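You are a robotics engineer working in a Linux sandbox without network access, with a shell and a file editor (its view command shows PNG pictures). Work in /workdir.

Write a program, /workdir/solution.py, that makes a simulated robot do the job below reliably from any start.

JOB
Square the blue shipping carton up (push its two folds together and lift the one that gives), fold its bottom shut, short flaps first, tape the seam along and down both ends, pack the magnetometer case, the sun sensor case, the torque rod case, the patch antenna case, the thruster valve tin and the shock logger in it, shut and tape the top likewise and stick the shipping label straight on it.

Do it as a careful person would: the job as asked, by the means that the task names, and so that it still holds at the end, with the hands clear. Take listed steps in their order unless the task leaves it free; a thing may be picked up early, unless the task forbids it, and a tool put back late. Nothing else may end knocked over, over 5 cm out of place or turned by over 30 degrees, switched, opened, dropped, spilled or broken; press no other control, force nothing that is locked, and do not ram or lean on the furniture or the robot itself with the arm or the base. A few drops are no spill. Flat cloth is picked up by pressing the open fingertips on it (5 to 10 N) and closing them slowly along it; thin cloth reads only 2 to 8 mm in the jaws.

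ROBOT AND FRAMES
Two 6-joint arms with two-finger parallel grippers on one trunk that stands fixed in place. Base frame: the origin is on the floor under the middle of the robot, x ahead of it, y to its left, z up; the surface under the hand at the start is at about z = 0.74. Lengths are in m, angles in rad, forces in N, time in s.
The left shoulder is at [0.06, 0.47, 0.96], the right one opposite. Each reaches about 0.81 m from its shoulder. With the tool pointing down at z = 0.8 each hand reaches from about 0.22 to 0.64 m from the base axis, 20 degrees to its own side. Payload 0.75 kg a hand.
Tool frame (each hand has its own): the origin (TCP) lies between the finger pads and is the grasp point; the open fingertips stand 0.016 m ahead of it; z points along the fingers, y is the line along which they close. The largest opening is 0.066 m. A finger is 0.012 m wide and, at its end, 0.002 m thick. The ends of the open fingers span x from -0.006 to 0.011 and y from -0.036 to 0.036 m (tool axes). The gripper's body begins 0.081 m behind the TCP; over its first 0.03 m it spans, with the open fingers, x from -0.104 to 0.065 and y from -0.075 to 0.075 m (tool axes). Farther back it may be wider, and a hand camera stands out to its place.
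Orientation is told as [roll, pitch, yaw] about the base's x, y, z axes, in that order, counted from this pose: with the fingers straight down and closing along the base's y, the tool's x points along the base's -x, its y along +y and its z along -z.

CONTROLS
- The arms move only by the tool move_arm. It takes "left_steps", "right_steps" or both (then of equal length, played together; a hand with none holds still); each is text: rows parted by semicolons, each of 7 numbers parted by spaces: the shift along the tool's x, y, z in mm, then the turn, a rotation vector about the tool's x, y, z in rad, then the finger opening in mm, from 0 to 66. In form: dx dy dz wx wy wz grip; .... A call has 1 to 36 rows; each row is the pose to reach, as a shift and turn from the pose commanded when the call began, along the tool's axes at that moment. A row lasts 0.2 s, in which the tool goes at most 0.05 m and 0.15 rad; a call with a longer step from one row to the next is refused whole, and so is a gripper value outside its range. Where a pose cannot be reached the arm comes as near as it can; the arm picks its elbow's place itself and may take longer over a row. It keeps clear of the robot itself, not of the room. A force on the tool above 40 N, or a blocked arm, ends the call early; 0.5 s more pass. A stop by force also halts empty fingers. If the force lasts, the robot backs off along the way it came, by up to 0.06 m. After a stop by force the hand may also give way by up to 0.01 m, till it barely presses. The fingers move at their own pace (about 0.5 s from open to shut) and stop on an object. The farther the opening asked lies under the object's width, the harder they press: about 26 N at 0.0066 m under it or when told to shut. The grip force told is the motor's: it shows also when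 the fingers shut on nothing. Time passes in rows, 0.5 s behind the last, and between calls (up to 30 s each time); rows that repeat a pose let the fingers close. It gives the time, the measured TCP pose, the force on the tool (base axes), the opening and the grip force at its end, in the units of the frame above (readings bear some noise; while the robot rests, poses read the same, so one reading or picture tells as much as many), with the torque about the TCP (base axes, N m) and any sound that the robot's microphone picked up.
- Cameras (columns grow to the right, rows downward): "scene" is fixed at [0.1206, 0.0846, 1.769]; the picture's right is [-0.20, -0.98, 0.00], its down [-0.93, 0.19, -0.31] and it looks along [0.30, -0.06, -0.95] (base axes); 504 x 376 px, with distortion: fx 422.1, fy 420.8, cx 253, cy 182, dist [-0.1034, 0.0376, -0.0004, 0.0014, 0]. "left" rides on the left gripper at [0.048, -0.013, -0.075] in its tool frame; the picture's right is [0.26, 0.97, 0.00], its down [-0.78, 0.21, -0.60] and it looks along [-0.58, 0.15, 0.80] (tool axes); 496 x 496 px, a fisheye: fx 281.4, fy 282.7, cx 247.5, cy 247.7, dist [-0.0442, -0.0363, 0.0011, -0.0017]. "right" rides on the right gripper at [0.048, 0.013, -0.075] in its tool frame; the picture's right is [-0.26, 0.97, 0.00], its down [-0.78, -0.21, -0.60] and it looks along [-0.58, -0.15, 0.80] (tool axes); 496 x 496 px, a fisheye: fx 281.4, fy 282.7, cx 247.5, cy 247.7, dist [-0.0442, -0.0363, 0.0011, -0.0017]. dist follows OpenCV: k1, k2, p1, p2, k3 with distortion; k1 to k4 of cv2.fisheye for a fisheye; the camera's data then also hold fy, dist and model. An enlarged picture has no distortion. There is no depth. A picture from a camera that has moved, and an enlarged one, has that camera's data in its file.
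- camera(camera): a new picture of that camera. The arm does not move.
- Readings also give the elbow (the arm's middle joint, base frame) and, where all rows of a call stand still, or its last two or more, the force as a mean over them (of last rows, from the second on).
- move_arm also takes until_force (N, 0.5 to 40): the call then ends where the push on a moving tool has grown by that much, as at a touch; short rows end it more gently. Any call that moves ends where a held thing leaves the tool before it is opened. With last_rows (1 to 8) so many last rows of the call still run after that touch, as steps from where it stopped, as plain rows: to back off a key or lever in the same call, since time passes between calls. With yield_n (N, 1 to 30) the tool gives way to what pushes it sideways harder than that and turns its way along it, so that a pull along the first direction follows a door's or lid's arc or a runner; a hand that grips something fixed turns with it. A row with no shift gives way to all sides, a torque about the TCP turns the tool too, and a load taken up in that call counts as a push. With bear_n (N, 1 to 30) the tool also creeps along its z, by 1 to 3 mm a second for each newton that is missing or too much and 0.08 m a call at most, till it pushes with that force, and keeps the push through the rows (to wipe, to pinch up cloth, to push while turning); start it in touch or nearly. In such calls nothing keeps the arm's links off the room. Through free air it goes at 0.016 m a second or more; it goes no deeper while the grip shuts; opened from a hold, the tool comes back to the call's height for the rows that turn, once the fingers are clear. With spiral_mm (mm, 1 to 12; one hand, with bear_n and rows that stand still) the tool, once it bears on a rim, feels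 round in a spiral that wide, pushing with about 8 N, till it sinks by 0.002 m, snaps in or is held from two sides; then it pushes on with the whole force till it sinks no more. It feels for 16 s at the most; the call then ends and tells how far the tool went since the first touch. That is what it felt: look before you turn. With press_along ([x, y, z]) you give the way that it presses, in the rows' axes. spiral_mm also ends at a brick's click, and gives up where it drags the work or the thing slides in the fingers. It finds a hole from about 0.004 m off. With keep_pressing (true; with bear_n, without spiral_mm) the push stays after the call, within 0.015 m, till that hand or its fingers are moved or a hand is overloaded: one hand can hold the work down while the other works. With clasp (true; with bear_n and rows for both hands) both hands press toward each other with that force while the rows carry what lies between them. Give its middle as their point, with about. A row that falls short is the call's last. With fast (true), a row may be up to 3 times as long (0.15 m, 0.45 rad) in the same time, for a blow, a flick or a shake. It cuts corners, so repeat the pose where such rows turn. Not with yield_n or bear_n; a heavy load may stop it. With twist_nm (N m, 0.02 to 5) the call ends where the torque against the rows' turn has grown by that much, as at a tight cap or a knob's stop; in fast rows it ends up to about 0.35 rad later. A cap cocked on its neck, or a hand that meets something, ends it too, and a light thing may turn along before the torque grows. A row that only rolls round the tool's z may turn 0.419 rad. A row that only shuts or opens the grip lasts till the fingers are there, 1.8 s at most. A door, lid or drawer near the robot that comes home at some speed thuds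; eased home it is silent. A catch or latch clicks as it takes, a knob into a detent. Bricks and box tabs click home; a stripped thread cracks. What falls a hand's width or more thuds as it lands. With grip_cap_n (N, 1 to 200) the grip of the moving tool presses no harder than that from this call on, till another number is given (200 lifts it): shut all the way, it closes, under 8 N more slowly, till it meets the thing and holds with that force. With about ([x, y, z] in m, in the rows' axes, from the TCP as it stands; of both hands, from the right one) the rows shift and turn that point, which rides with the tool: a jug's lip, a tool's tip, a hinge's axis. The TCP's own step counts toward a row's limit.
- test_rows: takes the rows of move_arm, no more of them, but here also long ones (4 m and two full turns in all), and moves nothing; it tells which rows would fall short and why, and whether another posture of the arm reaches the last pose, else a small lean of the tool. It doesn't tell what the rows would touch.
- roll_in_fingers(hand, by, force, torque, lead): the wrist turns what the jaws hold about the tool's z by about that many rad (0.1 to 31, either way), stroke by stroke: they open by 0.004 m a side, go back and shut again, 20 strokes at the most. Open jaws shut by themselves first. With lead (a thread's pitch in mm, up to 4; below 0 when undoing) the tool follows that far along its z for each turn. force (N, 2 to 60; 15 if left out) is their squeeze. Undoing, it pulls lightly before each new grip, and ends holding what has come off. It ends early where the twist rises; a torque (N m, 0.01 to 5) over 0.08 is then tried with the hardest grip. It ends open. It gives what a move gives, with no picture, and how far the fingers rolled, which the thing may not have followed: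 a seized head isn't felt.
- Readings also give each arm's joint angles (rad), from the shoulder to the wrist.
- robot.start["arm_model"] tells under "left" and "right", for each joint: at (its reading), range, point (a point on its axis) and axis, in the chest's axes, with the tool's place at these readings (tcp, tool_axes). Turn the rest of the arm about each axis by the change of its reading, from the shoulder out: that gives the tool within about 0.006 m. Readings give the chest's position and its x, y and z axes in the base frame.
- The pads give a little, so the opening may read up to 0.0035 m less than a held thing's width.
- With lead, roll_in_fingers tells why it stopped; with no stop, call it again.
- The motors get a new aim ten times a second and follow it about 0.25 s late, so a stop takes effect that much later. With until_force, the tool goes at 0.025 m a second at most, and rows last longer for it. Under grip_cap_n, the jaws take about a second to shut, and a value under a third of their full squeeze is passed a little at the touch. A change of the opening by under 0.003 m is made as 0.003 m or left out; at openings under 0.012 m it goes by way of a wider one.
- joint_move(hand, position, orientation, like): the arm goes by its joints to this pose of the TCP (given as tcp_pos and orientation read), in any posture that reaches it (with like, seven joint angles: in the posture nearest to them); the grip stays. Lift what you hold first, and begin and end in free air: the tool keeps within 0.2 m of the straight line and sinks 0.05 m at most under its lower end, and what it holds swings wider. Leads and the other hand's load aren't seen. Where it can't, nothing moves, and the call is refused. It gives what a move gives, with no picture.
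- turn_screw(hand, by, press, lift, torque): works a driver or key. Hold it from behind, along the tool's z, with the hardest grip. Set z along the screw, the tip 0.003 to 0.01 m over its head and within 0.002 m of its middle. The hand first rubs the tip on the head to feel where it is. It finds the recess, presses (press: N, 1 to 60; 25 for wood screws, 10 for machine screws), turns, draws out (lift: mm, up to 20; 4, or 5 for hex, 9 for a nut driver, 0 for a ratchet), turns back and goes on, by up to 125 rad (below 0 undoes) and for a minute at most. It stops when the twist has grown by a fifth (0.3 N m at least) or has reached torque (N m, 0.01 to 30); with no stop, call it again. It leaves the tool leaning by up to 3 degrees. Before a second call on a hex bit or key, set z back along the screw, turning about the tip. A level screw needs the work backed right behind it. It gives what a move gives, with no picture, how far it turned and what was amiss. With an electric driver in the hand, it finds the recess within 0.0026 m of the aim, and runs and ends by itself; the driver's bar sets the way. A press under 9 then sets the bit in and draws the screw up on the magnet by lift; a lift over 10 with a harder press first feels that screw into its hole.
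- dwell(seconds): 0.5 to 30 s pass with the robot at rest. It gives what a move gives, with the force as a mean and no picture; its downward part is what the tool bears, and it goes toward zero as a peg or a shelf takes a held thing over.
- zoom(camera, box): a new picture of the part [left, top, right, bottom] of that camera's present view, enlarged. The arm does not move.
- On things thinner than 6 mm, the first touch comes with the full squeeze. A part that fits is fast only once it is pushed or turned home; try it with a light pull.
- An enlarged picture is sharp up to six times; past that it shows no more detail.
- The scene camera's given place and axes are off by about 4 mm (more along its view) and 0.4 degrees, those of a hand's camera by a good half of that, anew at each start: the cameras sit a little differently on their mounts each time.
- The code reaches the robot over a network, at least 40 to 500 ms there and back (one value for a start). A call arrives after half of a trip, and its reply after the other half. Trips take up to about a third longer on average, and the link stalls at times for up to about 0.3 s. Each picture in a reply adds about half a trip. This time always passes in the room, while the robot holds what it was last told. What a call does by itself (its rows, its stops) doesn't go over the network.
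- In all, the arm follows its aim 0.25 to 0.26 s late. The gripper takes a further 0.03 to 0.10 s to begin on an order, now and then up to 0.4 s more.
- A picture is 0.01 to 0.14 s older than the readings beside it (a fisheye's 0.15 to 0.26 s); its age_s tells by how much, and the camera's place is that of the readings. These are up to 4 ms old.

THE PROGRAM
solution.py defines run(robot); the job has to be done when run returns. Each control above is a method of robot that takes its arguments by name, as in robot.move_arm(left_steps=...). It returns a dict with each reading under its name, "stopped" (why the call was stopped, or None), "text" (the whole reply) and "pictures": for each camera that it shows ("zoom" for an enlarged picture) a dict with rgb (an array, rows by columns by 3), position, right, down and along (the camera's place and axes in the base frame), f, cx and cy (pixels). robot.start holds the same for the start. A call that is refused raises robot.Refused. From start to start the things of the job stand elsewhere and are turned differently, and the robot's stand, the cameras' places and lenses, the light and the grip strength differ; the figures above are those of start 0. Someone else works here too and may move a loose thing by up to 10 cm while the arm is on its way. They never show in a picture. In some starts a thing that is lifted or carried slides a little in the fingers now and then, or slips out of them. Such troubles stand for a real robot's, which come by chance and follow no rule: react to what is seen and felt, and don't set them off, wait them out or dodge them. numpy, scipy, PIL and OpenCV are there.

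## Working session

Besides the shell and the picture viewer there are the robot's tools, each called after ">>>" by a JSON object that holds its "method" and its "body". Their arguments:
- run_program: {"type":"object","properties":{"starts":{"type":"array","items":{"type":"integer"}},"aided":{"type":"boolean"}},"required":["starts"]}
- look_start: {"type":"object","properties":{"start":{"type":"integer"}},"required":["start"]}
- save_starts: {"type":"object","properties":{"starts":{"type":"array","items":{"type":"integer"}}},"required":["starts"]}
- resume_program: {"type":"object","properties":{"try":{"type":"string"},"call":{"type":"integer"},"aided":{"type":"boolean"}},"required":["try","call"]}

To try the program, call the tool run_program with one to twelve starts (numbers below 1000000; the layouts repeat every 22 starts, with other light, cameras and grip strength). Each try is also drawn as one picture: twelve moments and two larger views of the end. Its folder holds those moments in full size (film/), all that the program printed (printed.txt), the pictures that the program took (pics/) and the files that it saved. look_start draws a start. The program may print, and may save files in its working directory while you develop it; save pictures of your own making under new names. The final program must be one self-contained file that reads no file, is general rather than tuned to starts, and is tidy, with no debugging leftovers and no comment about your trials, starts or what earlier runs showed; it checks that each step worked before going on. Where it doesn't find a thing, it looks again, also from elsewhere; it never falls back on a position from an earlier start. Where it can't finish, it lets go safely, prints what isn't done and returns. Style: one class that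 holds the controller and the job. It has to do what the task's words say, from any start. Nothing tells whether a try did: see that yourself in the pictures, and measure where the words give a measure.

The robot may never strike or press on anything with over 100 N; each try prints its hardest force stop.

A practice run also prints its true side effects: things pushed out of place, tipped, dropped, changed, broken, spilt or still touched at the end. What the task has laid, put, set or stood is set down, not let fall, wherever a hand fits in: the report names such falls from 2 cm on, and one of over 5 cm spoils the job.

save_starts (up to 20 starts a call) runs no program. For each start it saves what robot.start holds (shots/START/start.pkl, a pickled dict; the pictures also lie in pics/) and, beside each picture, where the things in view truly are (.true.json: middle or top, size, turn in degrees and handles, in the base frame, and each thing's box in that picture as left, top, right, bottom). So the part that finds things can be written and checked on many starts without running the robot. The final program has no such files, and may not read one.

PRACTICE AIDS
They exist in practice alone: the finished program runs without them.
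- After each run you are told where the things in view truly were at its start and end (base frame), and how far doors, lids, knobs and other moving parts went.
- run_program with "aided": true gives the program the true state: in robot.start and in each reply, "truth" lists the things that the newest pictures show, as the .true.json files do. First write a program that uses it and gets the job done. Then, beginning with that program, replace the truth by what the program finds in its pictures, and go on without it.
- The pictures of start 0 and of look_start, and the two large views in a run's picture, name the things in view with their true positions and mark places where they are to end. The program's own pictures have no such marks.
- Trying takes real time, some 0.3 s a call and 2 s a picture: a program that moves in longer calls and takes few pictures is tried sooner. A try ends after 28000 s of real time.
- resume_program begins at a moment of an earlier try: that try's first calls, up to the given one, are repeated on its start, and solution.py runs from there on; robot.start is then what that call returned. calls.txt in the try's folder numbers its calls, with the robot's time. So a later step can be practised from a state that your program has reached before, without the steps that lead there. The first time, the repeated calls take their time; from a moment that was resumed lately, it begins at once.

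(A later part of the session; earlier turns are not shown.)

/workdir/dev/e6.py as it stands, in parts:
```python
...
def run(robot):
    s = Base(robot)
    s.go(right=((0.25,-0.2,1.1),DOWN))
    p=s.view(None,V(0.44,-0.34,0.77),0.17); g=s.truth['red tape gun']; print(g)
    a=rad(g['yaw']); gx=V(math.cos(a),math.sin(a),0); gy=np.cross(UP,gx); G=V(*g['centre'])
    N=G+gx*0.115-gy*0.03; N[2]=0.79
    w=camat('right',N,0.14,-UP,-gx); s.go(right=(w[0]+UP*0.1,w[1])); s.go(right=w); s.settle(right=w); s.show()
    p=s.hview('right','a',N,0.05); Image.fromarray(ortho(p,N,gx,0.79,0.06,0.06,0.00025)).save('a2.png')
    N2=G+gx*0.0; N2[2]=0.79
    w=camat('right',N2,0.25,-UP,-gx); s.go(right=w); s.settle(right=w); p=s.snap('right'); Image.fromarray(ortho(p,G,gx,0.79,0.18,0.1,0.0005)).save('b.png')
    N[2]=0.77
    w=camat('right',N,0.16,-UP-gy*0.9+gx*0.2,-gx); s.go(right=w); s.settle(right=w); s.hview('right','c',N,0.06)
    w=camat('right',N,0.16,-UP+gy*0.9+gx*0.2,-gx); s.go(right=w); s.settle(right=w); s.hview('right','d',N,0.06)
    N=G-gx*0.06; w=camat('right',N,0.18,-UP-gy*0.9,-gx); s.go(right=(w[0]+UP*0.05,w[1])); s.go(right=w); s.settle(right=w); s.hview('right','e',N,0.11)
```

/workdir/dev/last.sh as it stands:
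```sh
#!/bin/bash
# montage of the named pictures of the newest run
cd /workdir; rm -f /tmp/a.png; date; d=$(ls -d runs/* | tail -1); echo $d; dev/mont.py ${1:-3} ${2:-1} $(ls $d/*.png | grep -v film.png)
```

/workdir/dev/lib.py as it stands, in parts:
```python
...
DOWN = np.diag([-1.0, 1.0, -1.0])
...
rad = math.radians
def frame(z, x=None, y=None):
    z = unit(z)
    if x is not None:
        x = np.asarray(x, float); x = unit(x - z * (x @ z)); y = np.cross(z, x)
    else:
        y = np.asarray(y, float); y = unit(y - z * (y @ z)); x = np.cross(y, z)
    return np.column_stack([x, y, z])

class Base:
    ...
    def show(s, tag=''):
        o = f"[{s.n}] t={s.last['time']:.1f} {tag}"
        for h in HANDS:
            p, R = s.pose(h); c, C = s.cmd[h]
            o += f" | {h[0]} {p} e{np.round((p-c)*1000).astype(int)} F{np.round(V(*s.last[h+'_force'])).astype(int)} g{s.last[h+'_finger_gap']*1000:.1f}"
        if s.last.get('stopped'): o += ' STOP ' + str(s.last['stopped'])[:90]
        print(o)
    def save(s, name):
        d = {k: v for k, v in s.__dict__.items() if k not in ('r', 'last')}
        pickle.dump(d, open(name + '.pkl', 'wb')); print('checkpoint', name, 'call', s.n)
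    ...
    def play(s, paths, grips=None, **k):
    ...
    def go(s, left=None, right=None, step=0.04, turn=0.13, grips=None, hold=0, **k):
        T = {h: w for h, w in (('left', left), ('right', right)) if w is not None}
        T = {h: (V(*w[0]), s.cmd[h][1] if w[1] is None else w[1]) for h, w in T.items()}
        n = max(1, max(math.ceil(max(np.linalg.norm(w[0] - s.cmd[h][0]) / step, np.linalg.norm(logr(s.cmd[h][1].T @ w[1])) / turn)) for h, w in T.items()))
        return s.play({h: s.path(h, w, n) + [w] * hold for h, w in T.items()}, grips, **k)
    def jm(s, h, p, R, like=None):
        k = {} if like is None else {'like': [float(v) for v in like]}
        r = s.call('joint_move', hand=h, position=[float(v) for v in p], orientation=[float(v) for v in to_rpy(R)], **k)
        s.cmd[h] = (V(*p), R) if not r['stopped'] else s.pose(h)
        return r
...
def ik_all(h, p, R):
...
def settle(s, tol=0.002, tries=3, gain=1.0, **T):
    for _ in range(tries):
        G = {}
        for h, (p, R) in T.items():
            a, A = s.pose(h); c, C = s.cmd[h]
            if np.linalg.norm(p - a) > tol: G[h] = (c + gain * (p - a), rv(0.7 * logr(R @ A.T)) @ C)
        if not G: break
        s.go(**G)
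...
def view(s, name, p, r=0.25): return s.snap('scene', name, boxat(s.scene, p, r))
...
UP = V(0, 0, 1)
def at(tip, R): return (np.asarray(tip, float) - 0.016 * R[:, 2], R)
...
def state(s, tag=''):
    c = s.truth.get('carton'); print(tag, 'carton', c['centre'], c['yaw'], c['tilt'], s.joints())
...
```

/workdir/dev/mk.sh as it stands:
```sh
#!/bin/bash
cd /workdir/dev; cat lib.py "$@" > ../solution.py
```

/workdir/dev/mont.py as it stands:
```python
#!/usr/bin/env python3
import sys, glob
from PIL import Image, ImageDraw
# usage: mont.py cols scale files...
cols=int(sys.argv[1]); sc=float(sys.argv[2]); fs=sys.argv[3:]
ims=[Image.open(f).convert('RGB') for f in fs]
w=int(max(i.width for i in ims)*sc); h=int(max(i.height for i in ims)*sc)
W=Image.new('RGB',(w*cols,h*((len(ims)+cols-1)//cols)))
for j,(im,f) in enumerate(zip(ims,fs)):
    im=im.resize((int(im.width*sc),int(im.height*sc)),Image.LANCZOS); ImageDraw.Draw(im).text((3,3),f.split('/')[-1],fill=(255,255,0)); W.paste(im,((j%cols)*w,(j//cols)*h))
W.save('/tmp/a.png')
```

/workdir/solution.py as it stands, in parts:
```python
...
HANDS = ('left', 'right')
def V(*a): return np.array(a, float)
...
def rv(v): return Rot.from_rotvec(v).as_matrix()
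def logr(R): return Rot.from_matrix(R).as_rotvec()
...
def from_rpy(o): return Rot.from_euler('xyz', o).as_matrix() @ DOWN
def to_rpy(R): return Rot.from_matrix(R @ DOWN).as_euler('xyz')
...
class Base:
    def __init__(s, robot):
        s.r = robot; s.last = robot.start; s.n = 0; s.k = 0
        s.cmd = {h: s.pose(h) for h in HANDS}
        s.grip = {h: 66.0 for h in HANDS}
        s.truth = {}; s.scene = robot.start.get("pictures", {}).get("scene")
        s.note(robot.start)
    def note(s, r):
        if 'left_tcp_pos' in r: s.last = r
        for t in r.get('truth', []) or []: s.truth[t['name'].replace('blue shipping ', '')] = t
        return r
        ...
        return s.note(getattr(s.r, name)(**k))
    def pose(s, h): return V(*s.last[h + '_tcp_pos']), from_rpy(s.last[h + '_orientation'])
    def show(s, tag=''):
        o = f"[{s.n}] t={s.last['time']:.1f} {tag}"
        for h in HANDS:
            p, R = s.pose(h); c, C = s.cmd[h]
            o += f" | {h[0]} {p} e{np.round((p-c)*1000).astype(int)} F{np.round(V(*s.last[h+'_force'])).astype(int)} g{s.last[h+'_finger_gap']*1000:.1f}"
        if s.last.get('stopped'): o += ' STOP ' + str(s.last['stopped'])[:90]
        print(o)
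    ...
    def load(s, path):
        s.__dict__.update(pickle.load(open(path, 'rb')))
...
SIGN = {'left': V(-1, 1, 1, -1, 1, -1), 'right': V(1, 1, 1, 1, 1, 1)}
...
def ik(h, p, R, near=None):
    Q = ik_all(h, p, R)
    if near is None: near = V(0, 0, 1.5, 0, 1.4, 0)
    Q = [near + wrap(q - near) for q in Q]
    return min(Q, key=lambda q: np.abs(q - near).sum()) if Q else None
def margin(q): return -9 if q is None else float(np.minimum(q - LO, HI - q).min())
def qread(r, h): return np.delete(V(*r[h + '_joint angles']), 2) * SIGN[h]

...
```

```bash
cd /workdir/dev; cat > dry.py <<'E'
#!/usr/bin/env python3
# dry run of solution.py on an ideal robot: only checks reach and row sizes
import sys, pickle, json, os, runpy, numpy as np
st=int(sys.argv[1]); M=runpy.run_path('/workdir/solution.py'); globals().update({k:v for k,v in M.items() if not k.startswith('__')})
class Refused(Exception): pass
class R:
    Refused=Refused
    def __init__(s):
        s.start=pickle.load(open(f'/workdir/shots/{st}/start.pkl','rb')); s.start=dict(s.start)
        s.tr=json.load(open(f'/workdir/shots/{st}/pics/000_scene.true.json'))
        if isinstance(s.tr,dict): s.tr=s.tr['things']
        if st==2: s.tr.append({'name': 'red tape gun', 'centre': [0.442, -0.338, 0.769], 'yaw': 5.0, 'tilt': 0})
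        s.start['truth']=s.tr
        s.P={h:(V(*s.start[h+'_tcp_pos']),from_rpy(s.start[h+'_orientation'])) for h in HANDS}; s.q={h:qread(s.start,h) for h in HANDS}; s.t=0; s.g={h:0.066 for h in HANDS}
        if len(sys.argv)>2:
            d=pickle.load(open(sys.argv[2],'rb')); s.P=dict(d['cmd']); s.tr=[]; s.start['truth']=[]
            s.q={h:ik(h,*s.P[h]) for h in HANDS}; s.start.update(s.rep())
    def rep(s):
        r={k:v for k,v in s.start.items() if k!='pictures'}; r['stopped']=None; r['time']=s.t; r['text']=''
        for h in HANDS:
            r[h+'_tcp_pos']=list(s.P[h][0]); r[h+'_orientation']=list(to_rpy(s.P[h][1])); r[h+'_joint angles']=list(np.insert(s.q[h]*SIGN[h],2,0)); r[h+'_finger_gap']=s.g[h]
        return r
    def move_arm(s,**k):
        for h in HANDS:
            if h+'_steps' not in k: continue
            p0,R0=s.P[h]; rows=[np.array(r.split(),float) for r in k[h+'_steps'].split(';')]
            for r in rows:
                p,Rr=p0+R0@r[:3]/1000,R0@rv(r[3:6]); a,A=s.P[h]; f=3 if k.get('fast') else 1
                if np.linalg.norm(p-a)>0.0501*f or np.linalg.norm(logr(A.T@Rr))>0.1501*f: print('ROW TOO LONG',h,p-a,np.linalg.norm(logr(A.T@Rr)))
                q=ik(h,p,Rr,s.q[h])
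                if np.abs(q-s.q[h]).max()>0.6: print('JUMP',h,s.q[h],q)
                s.P[h]=(p,Rr); s.q[h]=q; s.g[h]=r[6]/1000
        s.t+=0.2*len(rows)+0.7; return s.rep()
    def joint_move(s,hand,position,orientation,like=None):
        s.P[hand]=(V(*position),from_rpy(orientation)); s.q[hand]=ik(hand,*s.P[hand],None if like is None else np.delete(V(*like),2)*SIGN[hand]); return s.rep()
    def dwell(s,seconds): s.t+=seconds; return s.rep()
    def camera(s,camera): return dict(s.rep(),pictures=s.start['pictures'])
    def zoom(s,camera,box): return dict(s.rep(),pictures={'zoom':s.start['pictures'][camera]})
os.makedirs('/tmp/dry',exist_ok=True); os.chdir('/tmp/dry'); r=R(); M['run'](r); print('dry ok',r.t)
E
chmod +x dry.py; sed -i 's/w=camat(.right.,N,0.14,-UP,-gx); s.go(right=(w\[0\]+UP\*0.1,w\[1\]));/w=camat("right",N,0.14,-UP+gx*0.3,gx);/' e6.py; sed -i 's/0.25,-UP,-gx)/0.25,-UP+gx*0.2,gx)/; s/gx\*0.2,-gx)/gx*0.3,gx)/g; s/-UP-gy\*0.9,-gx)/-UP-gy*0.9,gx)/' e6.py; ./mk.sh e6.py; ./dry.py 2 2>&1 | tail -8
```

```text
                                           ~~~~^^^^^^^^^
  File "/workdir/solution.py", line 83, in go
    return s.play({h: s.path(h, w, n) + [w] * hold for h, w in T.items()}, grips, **k)
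           ~~~~~~^^^^^^^^^^^^^^^^^^^^^^^^^^^^^^^^^^^^^^^^^^^^^^^^^^^^^^^^^^^^^^^^^^^^^
  File "/workdir/solution.py", line 65, in play
    if margin(q) < 0.02: raise RuntimeError(f'out of reach {h} {w[0]} {q}')
                         ^^^^^^^^^^^^^^^^^^^^^^^^^^^^^^^^^^^^^^^^^^^^^^^^^^
RuntimeError: out of reach right [ 0.503 -0.354  0.846] [ 0.285  0.294  2.062 -0.263  0.26   3.182]
```

```bash
cd /workdir/dev; sed -i 's/,gx); s.go/,-gx); s.go/' e6.py; ./mk.sh e6.py; ./dry.py 2 2>&1 | tail -8
```

```text
{'name': 'red tape gun', 'centre': [0.442, -0.338, 0.769], 'yaw': 5.0, 'tilt': 0}
[3] t=4.6  | l [0.413 0.364 1.059] e[0 0 0] F[ 0  0 -1] g66.0 | r [ 0.571 -0.357  0.851] e[0 0 0] F[0 0 0] g66.0
dry ok 15.500000000000002
```

>>> {"method": "run_program", "body": {"starts": [2], "aided": true}}

```text
start 2: the program ran to its end; ended at 25 s after 22 calls; force stops 0; side effects: none; picture: runs/020_start2/film.png
truly, at the start (base frame, m): blue shipping carton middle [0.418, 0.073, 0.742], turned -103.0 degrees; magnetometer case middle [0.372, 0.307, 0.754], turned 64.0 degrees; blue shipping carton inside top [0.374, 0.083, 0.828], turned -103.0 degrees; sun sensor case middle [0.615, 0.26, 0.753], turned -177.0 degrees; torque rod case middle [0.668, 0.43, 0.754], turned -19.0 degrees; patch antenna case middle [0.534, 0.288, 0.751], turned 175.0 degrees; thruster valve tin middle [0.454, 0.323, 0.756], turned -95.0 degrees; shock logger middle [0.411, 0.509, 0.75], turned -163.0 degrees; shipping label middle [0.696, -0.345, 0.815], turned -66.0 degrees; blue shipping carton back bottom flap middle [0.288, -0.072, 0.752], turned to 0.0 degrees (shut 90.0, open 0.0); blue shipping carton back wall middle [0.38, -0.093, 0.752], turned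 to 178.0 degrees (shut 90.0, open 0.0); blue shipping carton front bottom flap middle [0.326, 0.094, 0.742], turned to 0.0 degrees (shut 90.0, open 0.0); blue shipping carton left bottom flap middle [0.338, 0.127, 0.749], turned to 0.0 degrees (shut 90.0, open 0.0); blue shipping carton back top flap middle [0.471, -0.114, 0.752], turned to 0.0 degrees (shut 90.0, open 0.0); blue shipping carton left wall middle [0.426, 0.107, 0.749], turned to 2.0 degrees (shut 90.0, open 0.0); blue shipping carton front top flap middle [0.509, 0.052, 0.742], turned to 0.0 degrees (shut 90.0, open 0.0)
truly, at the end (base frame, m): blue shipping carton middle [0.418, 0.073, 0.742], turned -103.0 degrees; magnetometer case middle [0.372, 0.307, 0.754], turned 64.0 degrees; blue shipping carton inside top [0.374, 0.083, 0.828], turned -103.0 degrees; sun sensor case middle [0.615, 0.26, 0.753], turned -177.0 degrees; torque rod case middle [0.668, 0.43, 0.754], turned -19.0 degrees; patch antenna case middle [0.534, 0.288, 0.751], turned 175.0 degrees; thruster valve tin middle [0.454, 0.323, 0.756], turned -95.0 degrees; shock logger middle [0.411, 0.509, 0.75], turned -163.0 degrees; shipping label middle [0.696, -0.345, 0.815], turned -66.0 degrees; red tape gun middle [0.442, -0.338, 0.769], turned 5.0 degrees; blue shipping carton right wall middle [0.372, -0.127, 0.745], turned to 2.0 degrees (shut 90.0, open 0.0); blue shipping carton back top flap middle [0.471, -0.114, 0.752], turned to 0.0 degrees (shut 90.0, open 0.0); blue shipping carton back wall middle [0.38, -0.093, 0.752], turned to 178.0 degrees (shut 90.0, open 0.0); blue shipping carton right bottom flap middle [0.284, -0.107, 0.745], turned to -0.0 degrees (shut 90.0, open 0.0); blue shipping carton back bottom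 flap middle [0.288, -0.072, 0.752], turned to 0.0 degrees (shut 90.0, open 0.0); label feeder middle [0.72, -0.335, 0.777], turned -66.0 degrees
truly, parts that move: blue shipping carton back bottom flap turns from 90 (shut) to 0 (open) degrees: 0 at the start, 0 to 0 on the way, 0 at the end; blue shipping carton back wall turns from 90 (shut) to 0 (open) degrees: 178 at the start, 178 to 178 on the way, 178 at the end; blue shipping carton front bottom flap turns from 90 (shut) to 0 (open) degrees: 0 at the start, 0 to 0 on the way, 0 at the end; blue shipping carton left bottom flap turns from 90 (shut) to 0 (open) degrees: 0 at the start, 0 to 0 on the way, 0 at the end; blue shipping carton back top flap turns from 90 (shut) to 0 (open) degrees: 0 at the start, 0 to 0 on the way, 0 at the end; blue shipping carton left wall turns from 90 (shut) to 0 (open) degrees: 2 at the start, 2 to 2 on the way, 2 at the end; blue shipping carton front top flap turns from 90 (shut) to 0 (open) degrees: 0 at the start, 0 to 0 on the way, 0 at the end; blue shipping carton right top flap turns from 90 (shut) to 0 (open) degrees: -0 at the start, -0 to -0 on the way, -0 at the end
{'name': 'red tape gun', 'centre': [0.442, -0.338, 0.769], 'size': [0.307, 0.125, 0.058], 'yaw': 5.0, 'tilt': 0, 'foot_top_z': [0.74, 0.798], 'handles': [[0.351, -0.364, 0.769]]}
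[6] t=7.2  | l [0.413 0.364 1.059] e[0 0 0] F[0 0 0] g66.0 | r [ 0.569 -0.358  0.842] e[ -2   3 -10] F[6 1 0] g66.0
```

```bash
cd /workdir; dev/last.sh 3 1
```

```text
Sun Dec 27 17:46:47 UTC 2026
runs/020_start2
```

View /tmp/a.png

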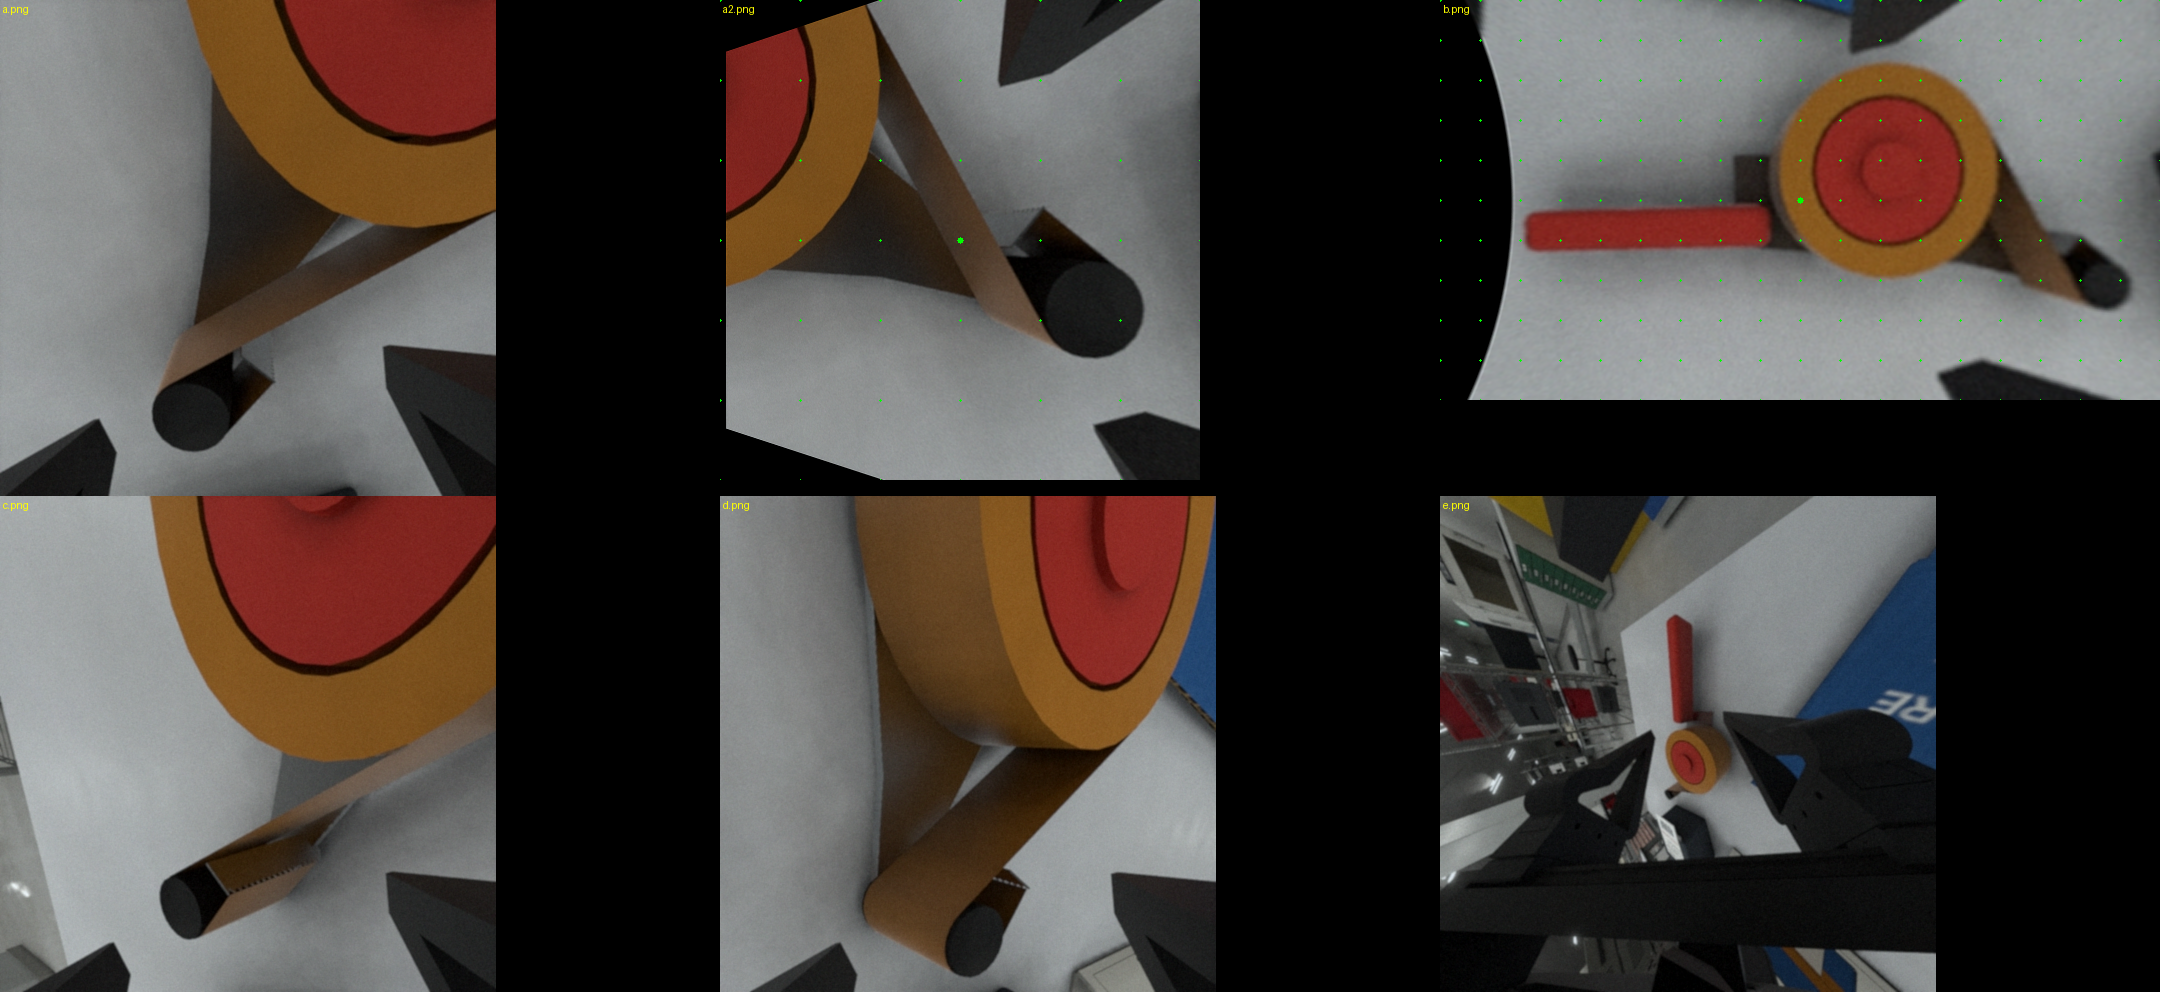

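```bash
cd /workdir/dev; cat >> lib.py <<'E'
def hor(a): return V(math.cos(a), math.sin(a), 0)
def slerp(A, B, t): return A @ rv(logr(A.T @ B) * t)
def fine(s, h, keys, step=0.03, turn=0.12):
    pass
def track(s, fn, n, hands=HANDS, **k):
    return s.play({h: [fn(h, i / n) for i in range(1, n + 1)] for h in hands}, **k)
Base.track = track
def parts(s, keys=('wall',)):
    for k, v in s.truth.items():
        if any(q in k for q in keys): print('  ', k, v.get('centre', v.get('top')), v.get('now'), v.get('pivot'), v.get('axis'))
Base.parts = parts
E
cat > e7.py <<'E'
def run(robot):
    s = Base(robot); s.load('/workdir/runs/017_start2/c4.pkl')
    c=s.truth['carton']; a=rad(c['yaw']); ex=hor(a); et=np.cross(UP,ex)
    C=V(*c['centre']); C[2]=0.825; C+=ex*0.085*math.cos(rad(85.4)); M0=np.column_stack([ex,et,UP])
    def grip(h,C,M,al,out,g=44):
        sg=1 if h=='left' else -1; n=sg*M[:,0]
        R=frame(n*math.cos(rad(al))-M[:,2]*math.sin(rad(al)),y=sg*M[:,1])
        return (*at(C-n*(0.12+out),R),g)
    s.show()
    w={h:grip(h,C+UP*0.15,M0,30,0.05) for h in HANDS}
    for h in HANDS:
        print(ik_all(h,*w[h][:2]),qread(s.last,h)); s.jm(h,*w[h][:2])
    s.show(); print([qread(s.last,h) for h in HANDS])
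    w={h:grip(h,C,M0,25,0.03)[:2] for h in HANDS}
    s.go(**w,grips={'left':44,'right':44}); s.settle(**w); s.show()
    off={h:s.cmd[h][0]-w[h][0] for h in HANDS}
    def G(h,C,M,al,out): p,R,g=grip(h,C,M,al,out); return (p+off[h],R,g)
    s.track(lambda h,t:G(h,C,M0,25,0.03-0.04*t),5); s.show(); s.view('a',C,0.25); s.state()
    s.track(lambda h,t:G(h,C+UP*0.11*t,M0,25,-0.01),6); s.show(); s.view('b',C,0.25); s.state()
    C1=V(0.40,-0.03,C[2]+0.11); ex1=V(0,-1,0); M1=np.column_stack([ex1,-UP,np.cross(ex1,-UP)])
    s.track(lambda h,t:G(h,C+UP*0.11+(C1-C-UP*0.11)*t,slerp(M0,M1,t),25-45*t,-0.01),18); s.show(); s.view('c',C,0.25); s.state()
    s.track(lambda h,t:G(h,C1-UP*(0.06*t),M1,-20,-0.01),6); s.show(); s.view('d',C,0.25); s.state()
    s.track(lambda h,t:G(h,C1-UP*0.06,M1,-20,-0.01+0.06*t),6); s.show(); s.view('e',C,0.25); s.state(); s.parts()
    s.save('d1')
E
./mk.sh e7.py; ./dry.py 2 /workdir/runs/017_start2/c4.pkl 2>&1 | cut -c1-250| tail -28
```

```text
[47] t=0.0  | l [0.487 0.29  0.965] e[0 0 0] F[ 0  0 -1] g66.0 | r [ 0.35  -0.212  0.936] e[0 0 0] F[0 0 0] g66.0
[array([-0.383,  0.499,  1.454, -1.103,  1.312,  1.868]), array([-0.383,  0.499,  1.454,  2.039, -1.312, -1.274])] [-0.077  0.456  1.475 -0.834  1.465  0.39 ]
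[array([ 0.334, -0.173,  2.4  ,  1.45 ,  0.782, -2.002]), array([ 0.334, -0.173,  2.4  , -1.692, -0.782,  1.139])] [ 0.404 -0.037  2.378  1.476  0.67  -0.488]
[49] t=0.0  | l [0.45  0.127 0.983] e[0 0 0] F[ 0  0 -1] g66.0 | r [ 0.342 -0.224  0.983] e[0 0 0] F[0 0 0] g66.0
[array([-0.383,  0.499,  1.454, -1.103,  1.312,  1.868]), array([ 0.334, -0.173,  2.4  ,  1.45 ,  0.782, -2.002])]
[50] t=1.5  | l [0.444 0.109 0.832] e[0 0 0] F[ 0  0 -1] g44.0 | r [ 0.348 -0.206  0.832] e[0 0 0] F[0 0 0] g44.0
[51] t=3.2  | l [0.432 0.071 0.832] e[0 0 0] F[ 0  0 -1] g44.0 | r [ 0.36  -0.168  0.832] e[0 0 0] F[0 0 0] g44.0
 carton [0.398, -0.042, 0.742] -107.0 0 {'left wall': 135.0, 'right wall': 85.4, 'back wall': 94.6, 'left top flap': 0.0, 'right bottom flap': -0.0, 'left bottom flap': 0.0, 'back bottom flap': 0.0, 'back top flap': 0.0, 'right top flap': 0.5, 'front
[53] t=5.1  | l [0.432 0.071 0.942] e[0 0 0] F[ 0  0 -1] g44.0 | r [ 0.36  -0.168  0.942] e[0 0 0] F[0 0 0] g44.0
 carton [0.398, -0.042, 0.742] -107.0 0 {'left wall': 135.0, 'right wall': 85.4, 'back wall': 94.6, 'left top flap': 0.0, 'right bottom flap': -0.0, 'left bottom flap': 0.0, 'back bottom flap': 0.0, 'back top flap': 0.0, 'right top flap': 0.5, 'front
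[55] t=9.4  | l [0.395 0.095 0.935] e[0 0 0] F[ 0  0 -1] g44.0 | r [ 0.395 -0.155  0.935] e[0 0 0] F[0 0 0] g44.0
 carton [0.398, -0.042, 0.742] -107.0 0 {'left wall': 135.0, 'right wall': 85.4, 'back wall': 94.6, 'left top flap': 0.0, 'right bottom flap': -0.0, 'left bottom flap': 0.0, 'back bottom flap': 0.0, 'back top flap': 0.0, 'right top flap': 0.5, 'front
[57] t=11.3  | l [0.395 0.095 0.875] e[0 0 0] F[ 0  0 -1] g44.0 | r [ 0.395 -0.155  0.875] e[0 0 0] F[0 0 0] g44.0
 carton [0.398, -0.042, 0.742] -107.0 0 {'left wall': 135.0, 'right wall': 85.4, 'back wall': 94.6, 'left top flap': 0.0, 'right bottom flap': -0.0, 'left bottom flap': 0.0, 'back bottom flap': 0.0, 'back top flap': 0.0, 'right top flap': 0.5, 'front
[59] t=13.2  | l [0.395 0.155 0.875] e[0 0 0] F[ 0  0 -1] g44.0 | r [ 0.395 -0.215  0.875] e[0 0 0] F[0 0 0] g44.0
 carton [0.398, -0.042, 0.742] -107.0 0 {'left wall': 135.0, 'right wall': 85.4, 'back wall': 94.6, 'left top flap': 0.0, 'right bottom flap': -0.0, 'left bottom flap': 0.0, 'back bottom flap': 0.0, 'back top flap': 0.0, 'right top flap': 0.5, 'front
   carton left wall [0.461, 0.15, 0.802] 135.0 [0.478, 0.206, 0.864] [-0.96, 0.29, 0.0]
   carton right wall [0.36, -0.165, 0.828] 85.4 [0.363, -0.157, 0.743] [-0.95, 0.3, 0.0]
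   carton back wall [0.394, -0.055, 0.915] 94.6 [0.359, -0.17, 0.913] [-0.95, 0.3, 0.0]
checkpoint d1 call 60
dry ok 13.200000000000001
```

>>> {"method": "resume_program", "body": {"try": "017_start2", "call": 47, "aided": true}}

```text
start 2: the program ran to its end; ended at 111 s after 16 calls; force stops 0; side effects: none; picture: runs/021_start2/film.png
truly, at the start (base frame, m): blue shipping carton middle [0.418, 0.073, 0.742], turned -103.0 degrees; magnetometer case middle [0.372, 0.307, 0.754], turned 64.0 degrees; blue shipping carton inside top [0.374, 0.083, 0.828], turned -103.0 degrees; sun sensor case middle [0.615, 0.26, 0.753], turned -177.0 degrees; torque rod case middle [0.668, 0.43, 0.754], turned -19.0 degrees; patch antenna case middle [0.534, 0.288, 0.751], turned 175.0 degrees; thruster valve tin middle [0.454, 0.323, 0.756], turned -95.0 degrees; shock logger middle [0.411, 0.509, 0.75], turned -163.0 degrees; shipping label middle [0.696, -0.345, 0.815], turned -66.0 degrees; blue shipping carton back bottom flap middle [0.288, -0.072, 0.752], turned to 0.0 degrees (shut 90.0, open 0.0); blue shipping carton back wall middle [0.38, -0.093, 0.752], turned to 178.0 degrees (shut 90.0, open 0.0); blue shipping carton front bottom flap middle [0.326, 0.094, 0.742], turned to 0.0 degrees (shut 90.0, open 0.0); blue shipping carton left bottom flap middle [0.338, 0.127, 0.749], turned to 0.0 degrees (shut 90.0, open 0.0); blue shipping carton back top flap middle [0.471, -0.114, 0.752], turned to 0.0 degrees (shut 90.0, open 0.0); blue shipping carton left wall middle [0.426, 0.107, 0.749], turned to 2.0 degrees (shut 90.0, open 0.0); blue shipping carton front top flap middle [0.509, 0.052, 0.742], turned to 0.0 degrees (shut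 90.0, open 0.0)
truly, at the end (base frame, m): blue shipping carton middle [0.426, 0.105, 0.742], turned -104.0 degrees; magnetometer case middle [0.372, 0.307, 0.754], turned 64.0 degrees; blue shipping carton inside top [0.382, 0.115, 0.828], turned -104.0 degrees; sun sensor case middle [0.615, 0.26, 0.753], turned -177.0 degrees; torque rod case middle [0.668, 0.43, 0.754], turned -19.0 degrees; patch antenna case middle [0.534, 0.288, 0.751], turned 175.0 degrees; thruster valve tin middle [0.454, 0.323, 0.756], turned -95.0 degrees; shock logger middle [0.411, 0.509, 0.75], turned -163.0 degrees; shipping label middle [0.696, -0.345, 0.815], turned -66.0 degrees; blue shipping carton left wall middle [0.441, 0.168, 0.808], turned to 48.2 degrees (shut 90.0, open 0.0); blue shipping carton left bottom flap middle [0.354, 0.189, 0.808], turned to 0.0 degrees (shut 90.0, open 0.0); blue shipping carton left top flap middle [0.528, 0.146, 0.808], turned to 0.0 degrees (shut 90.0, open 0.0); blue shipping carton right top flap middle [0.471, -0.089, 0.806], turned to 0.5 degrees (shut 90.0, open 0.0); blue shipping carton right wall middle [0.383, -0.068, 0.806], turned to 48.2 degrees (shut 90.0, open 0.0); blue shipping carton front bottom flap middle [0.334, 0.127, 0.742], turned to 0.2 degrees (shut 90.0, open 0.0); blue shipping carton back wall middle [0.399, -0.005, 0.872], turned to 131.8 degrees (shut 90.0, open 0.0)
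truly, parts that move: blue shipping carton back bottom flap turns from 90 (shut) to 0 (open) degrees: 0 at the start, 0 to 0 on the way, 0 at the end; blue shipping carton back wall turns from 90 (shut) to 0 (open) degrees: 178 at the start, 45 to 178 on the way, 131.8 at the end; blue shipping carton front bottom flap turns from 90 (shut) to 0 (open) degrees: 0 at the start, 0 to 0.2 on the way, 0.2 at the end; blue shipping carton left bottom flap turns from 90 (shut) to 0 (open) degrees: 0 at the start, 0 to 0 on the way, 0 at the end; blue shipping carton back top flap turns from 90 (shut) to 0 (open) degrees: 0 at the start, 0 to 0 on the way, 0 at the end; blue shipping carton left wall turns from 90 (shut) to 0 (open) degrees: 2 at the start, 2 to 135 on the way, 48.2 at the end; blue shipping carton front top flap turns from 90 (shut) to 0 (open) degrees: 0 at the start, 0 to 0.7 on the way, 0.7 at the end; blue shipping carton right wall turns from 90 (shut) to 0 (open) degrees: 102.7 at the start, 37.7 to 135 on the way, 48.2 at the end
 [0.445 0.107 0.831] e[ -4   2 -12] F[-1  1  0] g44.0 | r [ 0.348 -0.205  0.831] e[-2 -3 -3] F[-2 -2  3] g44.1
[54] t=99.4  | l [0.435 0.073 0.836] e[-2  5 -7] F[-4  4  3] g44.0 | r [ 0.358 -0.168  0.829] e[-4 -4 -5] F[-3 -4  2] g44.1
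 carton [0.407, -0.013, 0.761] -107.0 9 {'left wall': 57.4, 'right wall': 57.4, 'back wall': 122.6, 'left top flap': 0.0, 'right bottom flap': -0.0, 'left bottom flap': 0.0, 'back bottom flap': 0.0, 'back top flap': 0.0, 'right top flap': 0.5, 'front bottom flap': 0.1, 'front top flap': 0.7}
[56] t=101.6  | l [0.435 0.07  0.926] e[ -2   3 -27] F[-1  0 -2] g44.0 | r [ 0.358 -0.167  0.927] e[ -3  -4 -17] F[-1  0 -4] g44.1
 carton [0.417, 0.022, 0.742] -107.0 0 {'left wall': 71.2, 'right wall': 71.2, 'back wall': 108.8, 'left top flap': 0.0, 'right bottom flap': -0.0, 'left bottom flap': 0.0, 'back bottom flap': 0.0, 'back top flap': 0.0, 'right top flap': 0.5, 'front bottom flap': 0.1, 'front top flap': 0.7}
[58] t=106.2  | l [0.399 0.092 0.928] e[  0   1 -18] F[ 3 -2 -3] g44.0 | r [ 0.4   -0.153  0.934] e[ 3 -2 -3] F[ 3 -2  5] g43.0
 carton [0.411, 0.028, 0.742] -104.0 0 {'left wall': 69.4, 'right wall': 69.4, 'back wall': 110.6, 'left top flap': 0.0, 'right bottom flap': -0.0, 'left bottom flap': 0.0, 'back bottom flap': 0.0, 'back top flap': 0.0, 'right top flap': 0.5, 'front bottom flap': 0.1, 'front top flap': 0.7}
[60] t=108.4  | l [0.396 0.095 0.88 ] e[-3  3 -6] F[-2  2  3] g44.0 | r [ 0.394 -0.153  0.873] e[-3 -3 -5] F[-3 -3  4] g44.0
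 carton [0.426, 0.104, 0.748] -104.0 3 {'left wall': 37.7, 'right wall': 37.7, 'back wall': 142.3, 'left top flap': 0.0, 'right bottom flap': -0.0, 'left bottom flap': 0.0, 'back bottom flap': 0.0, 'back top flap': 0.0, 'right top flap': 0.5, 'front bottom flap': 0.2, 'front top flap': 0.7}
[62] t=110.6  | l [0.396 0.152 0.87 ] e[ -3   0 -16] F[ 3 -3 -4] g44.0 | r [ 0.396 -0.21   0.867] e[ -1   0 -10] F[ 3  1 -3] g44.1
 carton [0.426, 0.105, 0.742] -104.0 0 {'left wall': 48.1, 'right wall': 48.1, 'back wall': 131.9, 'left top flap': 0.0, 'right bottom flap': -0.0, 'left bottom flap': 0.0, 'back bottom flap': 0.0, 'back top flap': 0.0, 'right top flap': 0.5, 'front bottom flap': 0.2, 'front top flap': 0.7}
   carton left wall [0.441, 0.168, 0.808] 48.1 [0.427, 0.111, 0.87] [-0.97, 0.24, 0.0]
   carton right wall [0.383, -0.068, 0.806] 48.1 [0.397, -0.012, 0.743] [-0.97, 0.24, 0.0]
   carton back wall [0.399, -0.005, 0.872] 131.9 [0.37, -0.122, 0.87] [-0.97, 0.24, 0.0]
checkpoint d1 call 63
```

```bash
cd /workdir; dev/last.sh 3 1
```

```text
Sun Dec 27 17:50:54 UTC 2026
runs/021_start2
```

View /tmp/a.png

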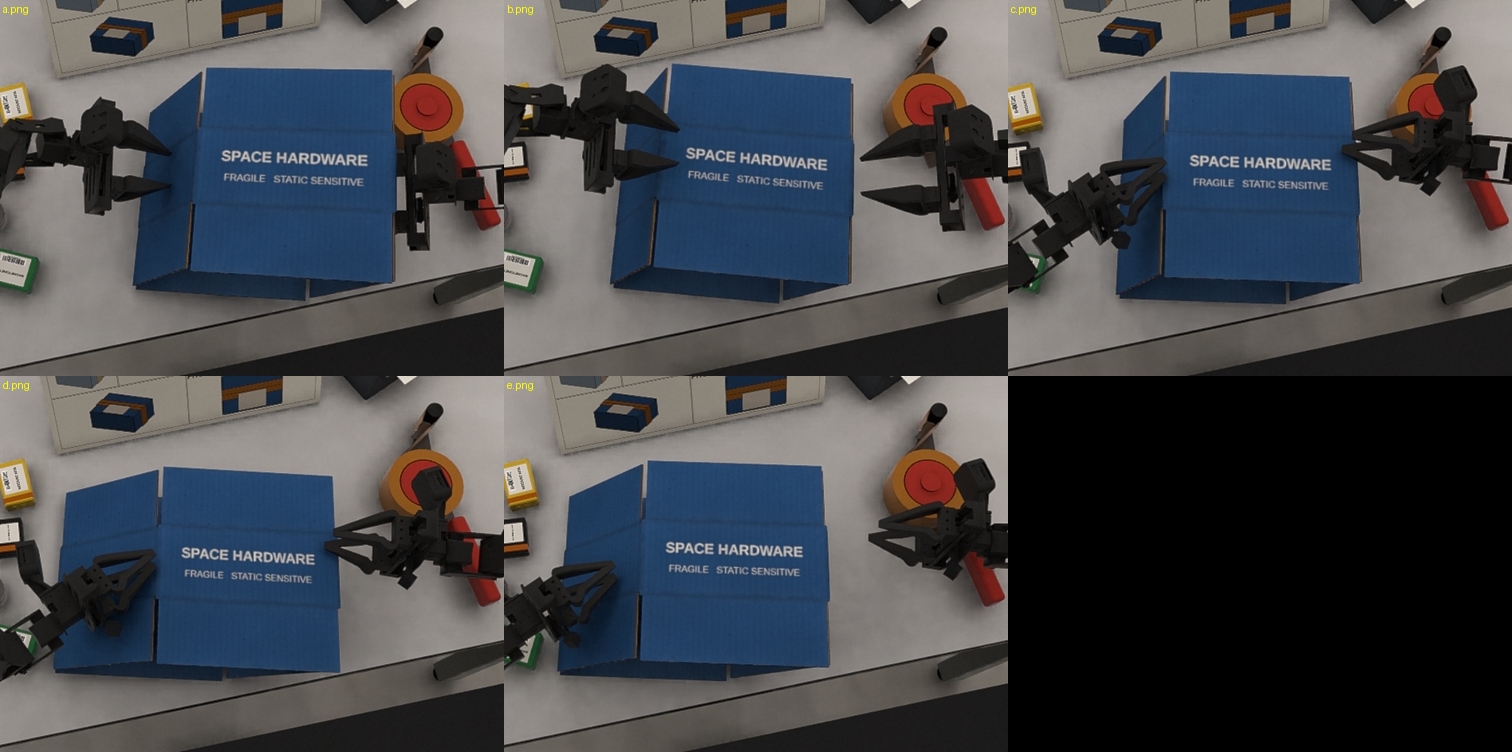

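```bash
cd /workdir; head -12 runs/021_start2/printed.txt | cut -c1-220; ls runs/021_start2/film; tail -20 runs/021_start2/calls.txt | cut -c1-150
```

```text
[47] t=89.7  | l [0.484 0.292 0.96 ] e[-3  2 -4] F[ 1  0 -1] g0.0 | r [ 0.351 -0.214  0.93 ] e[ 1 -2 -6] F[ 3  2 -2] g30.1
[array([-0.383,  0.499,  1.454, -1.103,  1.312,  1.868]), array([-0.383,  0.499,  1.454,  2.039, -1.312, -1.274])] [-0.072  0.443  1.513 -0.841  1.436  0.377]
[array([ 0.334, -0.173,  2.4  ,  1.45 ,  0.782, -2.002]), array([ 0.334, -0.173,  2.4  , -1.692, -0.782,  1.139])] [ 0.377 -0.003  2.363  1.45   0.724 -0.515]
[49] t=93.7  | l [0.448 0.13  0.975] e[-2  3 -8] F[-3  2  1] g0.0 | r [ 0.343 -0.224  0.973] e[  1   1 -10] F[ 4  3 -2] g30.1
[array([-0.38 ,  0.511,  1.459, -1.093,  1.319,  1.862]), array([ 0.337, -0.143,  2.396,  1.445,  0.778, -1.997])]
[53] t=97.8  | l [0.445 0.107 0.831] e[ -4   2 -12] F[-1  1  0] g44.0 | r [ 0.348 -0.205  0.831] e[-2 -3 -3] F[-2 -2  3] g44.1
[54] t=99.4  | l [0.435 0.073 0.836] e[-2  5 -7] F[-4  4  3] g44.0 | r [ 0.358 -0.168  0.829] e[-4 -4 -5] F[-3 -4  2] g44.1
 carton [0.407, -0.013, 0.761] -107.0 9 {'left wall': 57.4, 'right wall': 57.4, 'back wall': 122.6, 'left top flap': 0.0, 'right bottom flap': -0.0, 'left bottom flap': 0.0, 'back bottom flap': 0.0, 'back top flap': 0.0,
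[56] t=101.6  | l [0.435 0.07  0.926] e[ -2   3 -27] F[-1  0 -2] g44.0 | r [ 0.358 -0.167  0.927] e[ -3  -4 -17] F[-1  0 -4] g44.1
 carton [0.417, 0.022, 0.742] -107.0 0 {'left wall': 71.2, 'right wall': 71.2, 'back wall': 108.8, 'left top flap': 0.0, 'right bottom flap': -0.0, 'left bottom flap': 0.0, 'back bottom flap': 0.0, 'back top flap': 0.0, 
[58] t=106.2  | l [0.399 0.092 0.928] e[  0   1 -18] F[ 3 -2 -3] g44.0 | r [ 0.4   -0.153  0.934] e[ 3 -2 -3] F[ 3 -2  5] g43.0
 carton [0.411, 0.028, 0.742] -104.0 0 {'left wall': 69.4, 'right wall': 69.4, 'back wall': 110.6, 'left top flap': 0.0, 'right bottom flap': -0.0, 'left bottom flap': 0.0, 'back bottom flap': 0.0, 'back top flap': 0.0, 
00_48s.png
01_74s.png
02_74s.png
03_79s.png
04_90s.png
05_90s.png
06_95s.png
07_95s.png
08_102s.png
09_108s.png
10_108s.png
11_111s.png
44 78.7 s move_arm
45 78.8 s zoom
46 89.5 s dwell
47 89.7 s zoom
48 91.7 s joint_move
49 93.7 s joint_move
50 95.2 s move_arm
51 96.1 s move_arm
52 96.9 s move_arm
53 97.8 s move_arm
54 99.4 s move_arm
55 99.6 s zoom
56 101.6 s move_arm
57 101.8 s zoom
58 106.2 s move_arm
59 106.4 s zoom
60 108.4 s move_arm
61 108.6 s zoom
62 110.6 s move_arm
63 110.8 s zoom
```

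View /workdir/runs/021_start2/film.png

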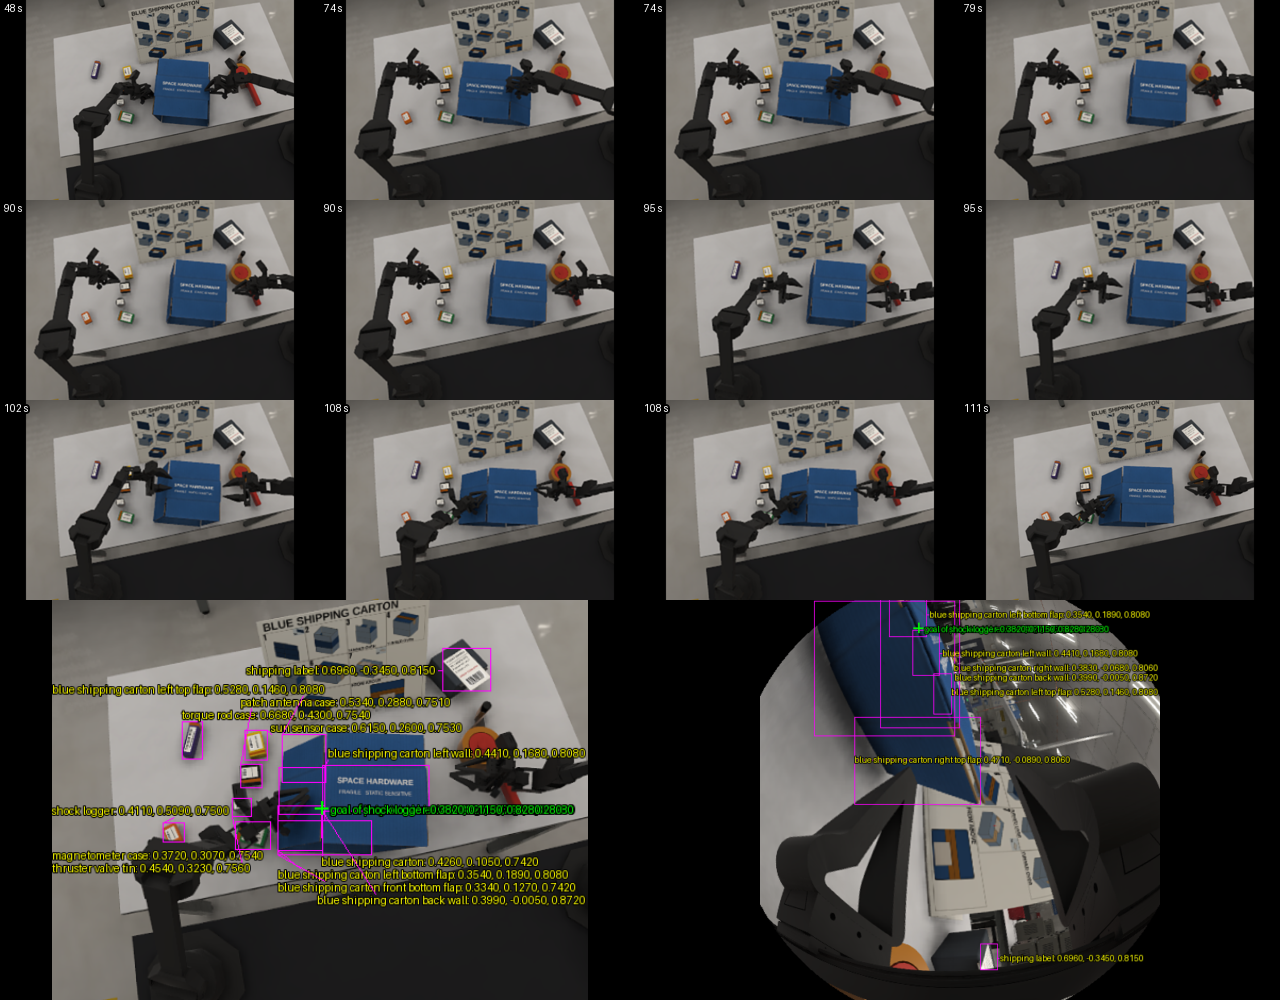

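```bash
cd /workdir/dev; cat > e8.py <<'E'
def run(robot):
    s = Base(robot)
    def probe(P,R=DOWN):
        p0,R0=s.cmd['right']
        rows='; '.join(' '.join(f'{v:.3f}' for v in [*(R0.T@(V(*p)-p0)*1000),*logr(R0.T@R),66]) for p in P)
        r=robot.test_rows(right_steps=rows); return r['text']
    s.jm('right',V(0.2,-0.15,1.0),DOWN)
    for x in (0.0,0.12,0.16,0.19,0.22):
        print(x,probe([(x,-0.15,z) for z in (1.0,0.96,0.92,0.9,0.88,0.86,0.85,0.84,0.83,0.82,0.8,0.78,0.76)])[:420])
    print(probe([(0.0,y,1.0) for y in (-0.1,0,0.1)])[:400])
E
./mk.sh e8.py
```

```text
(no output)
```

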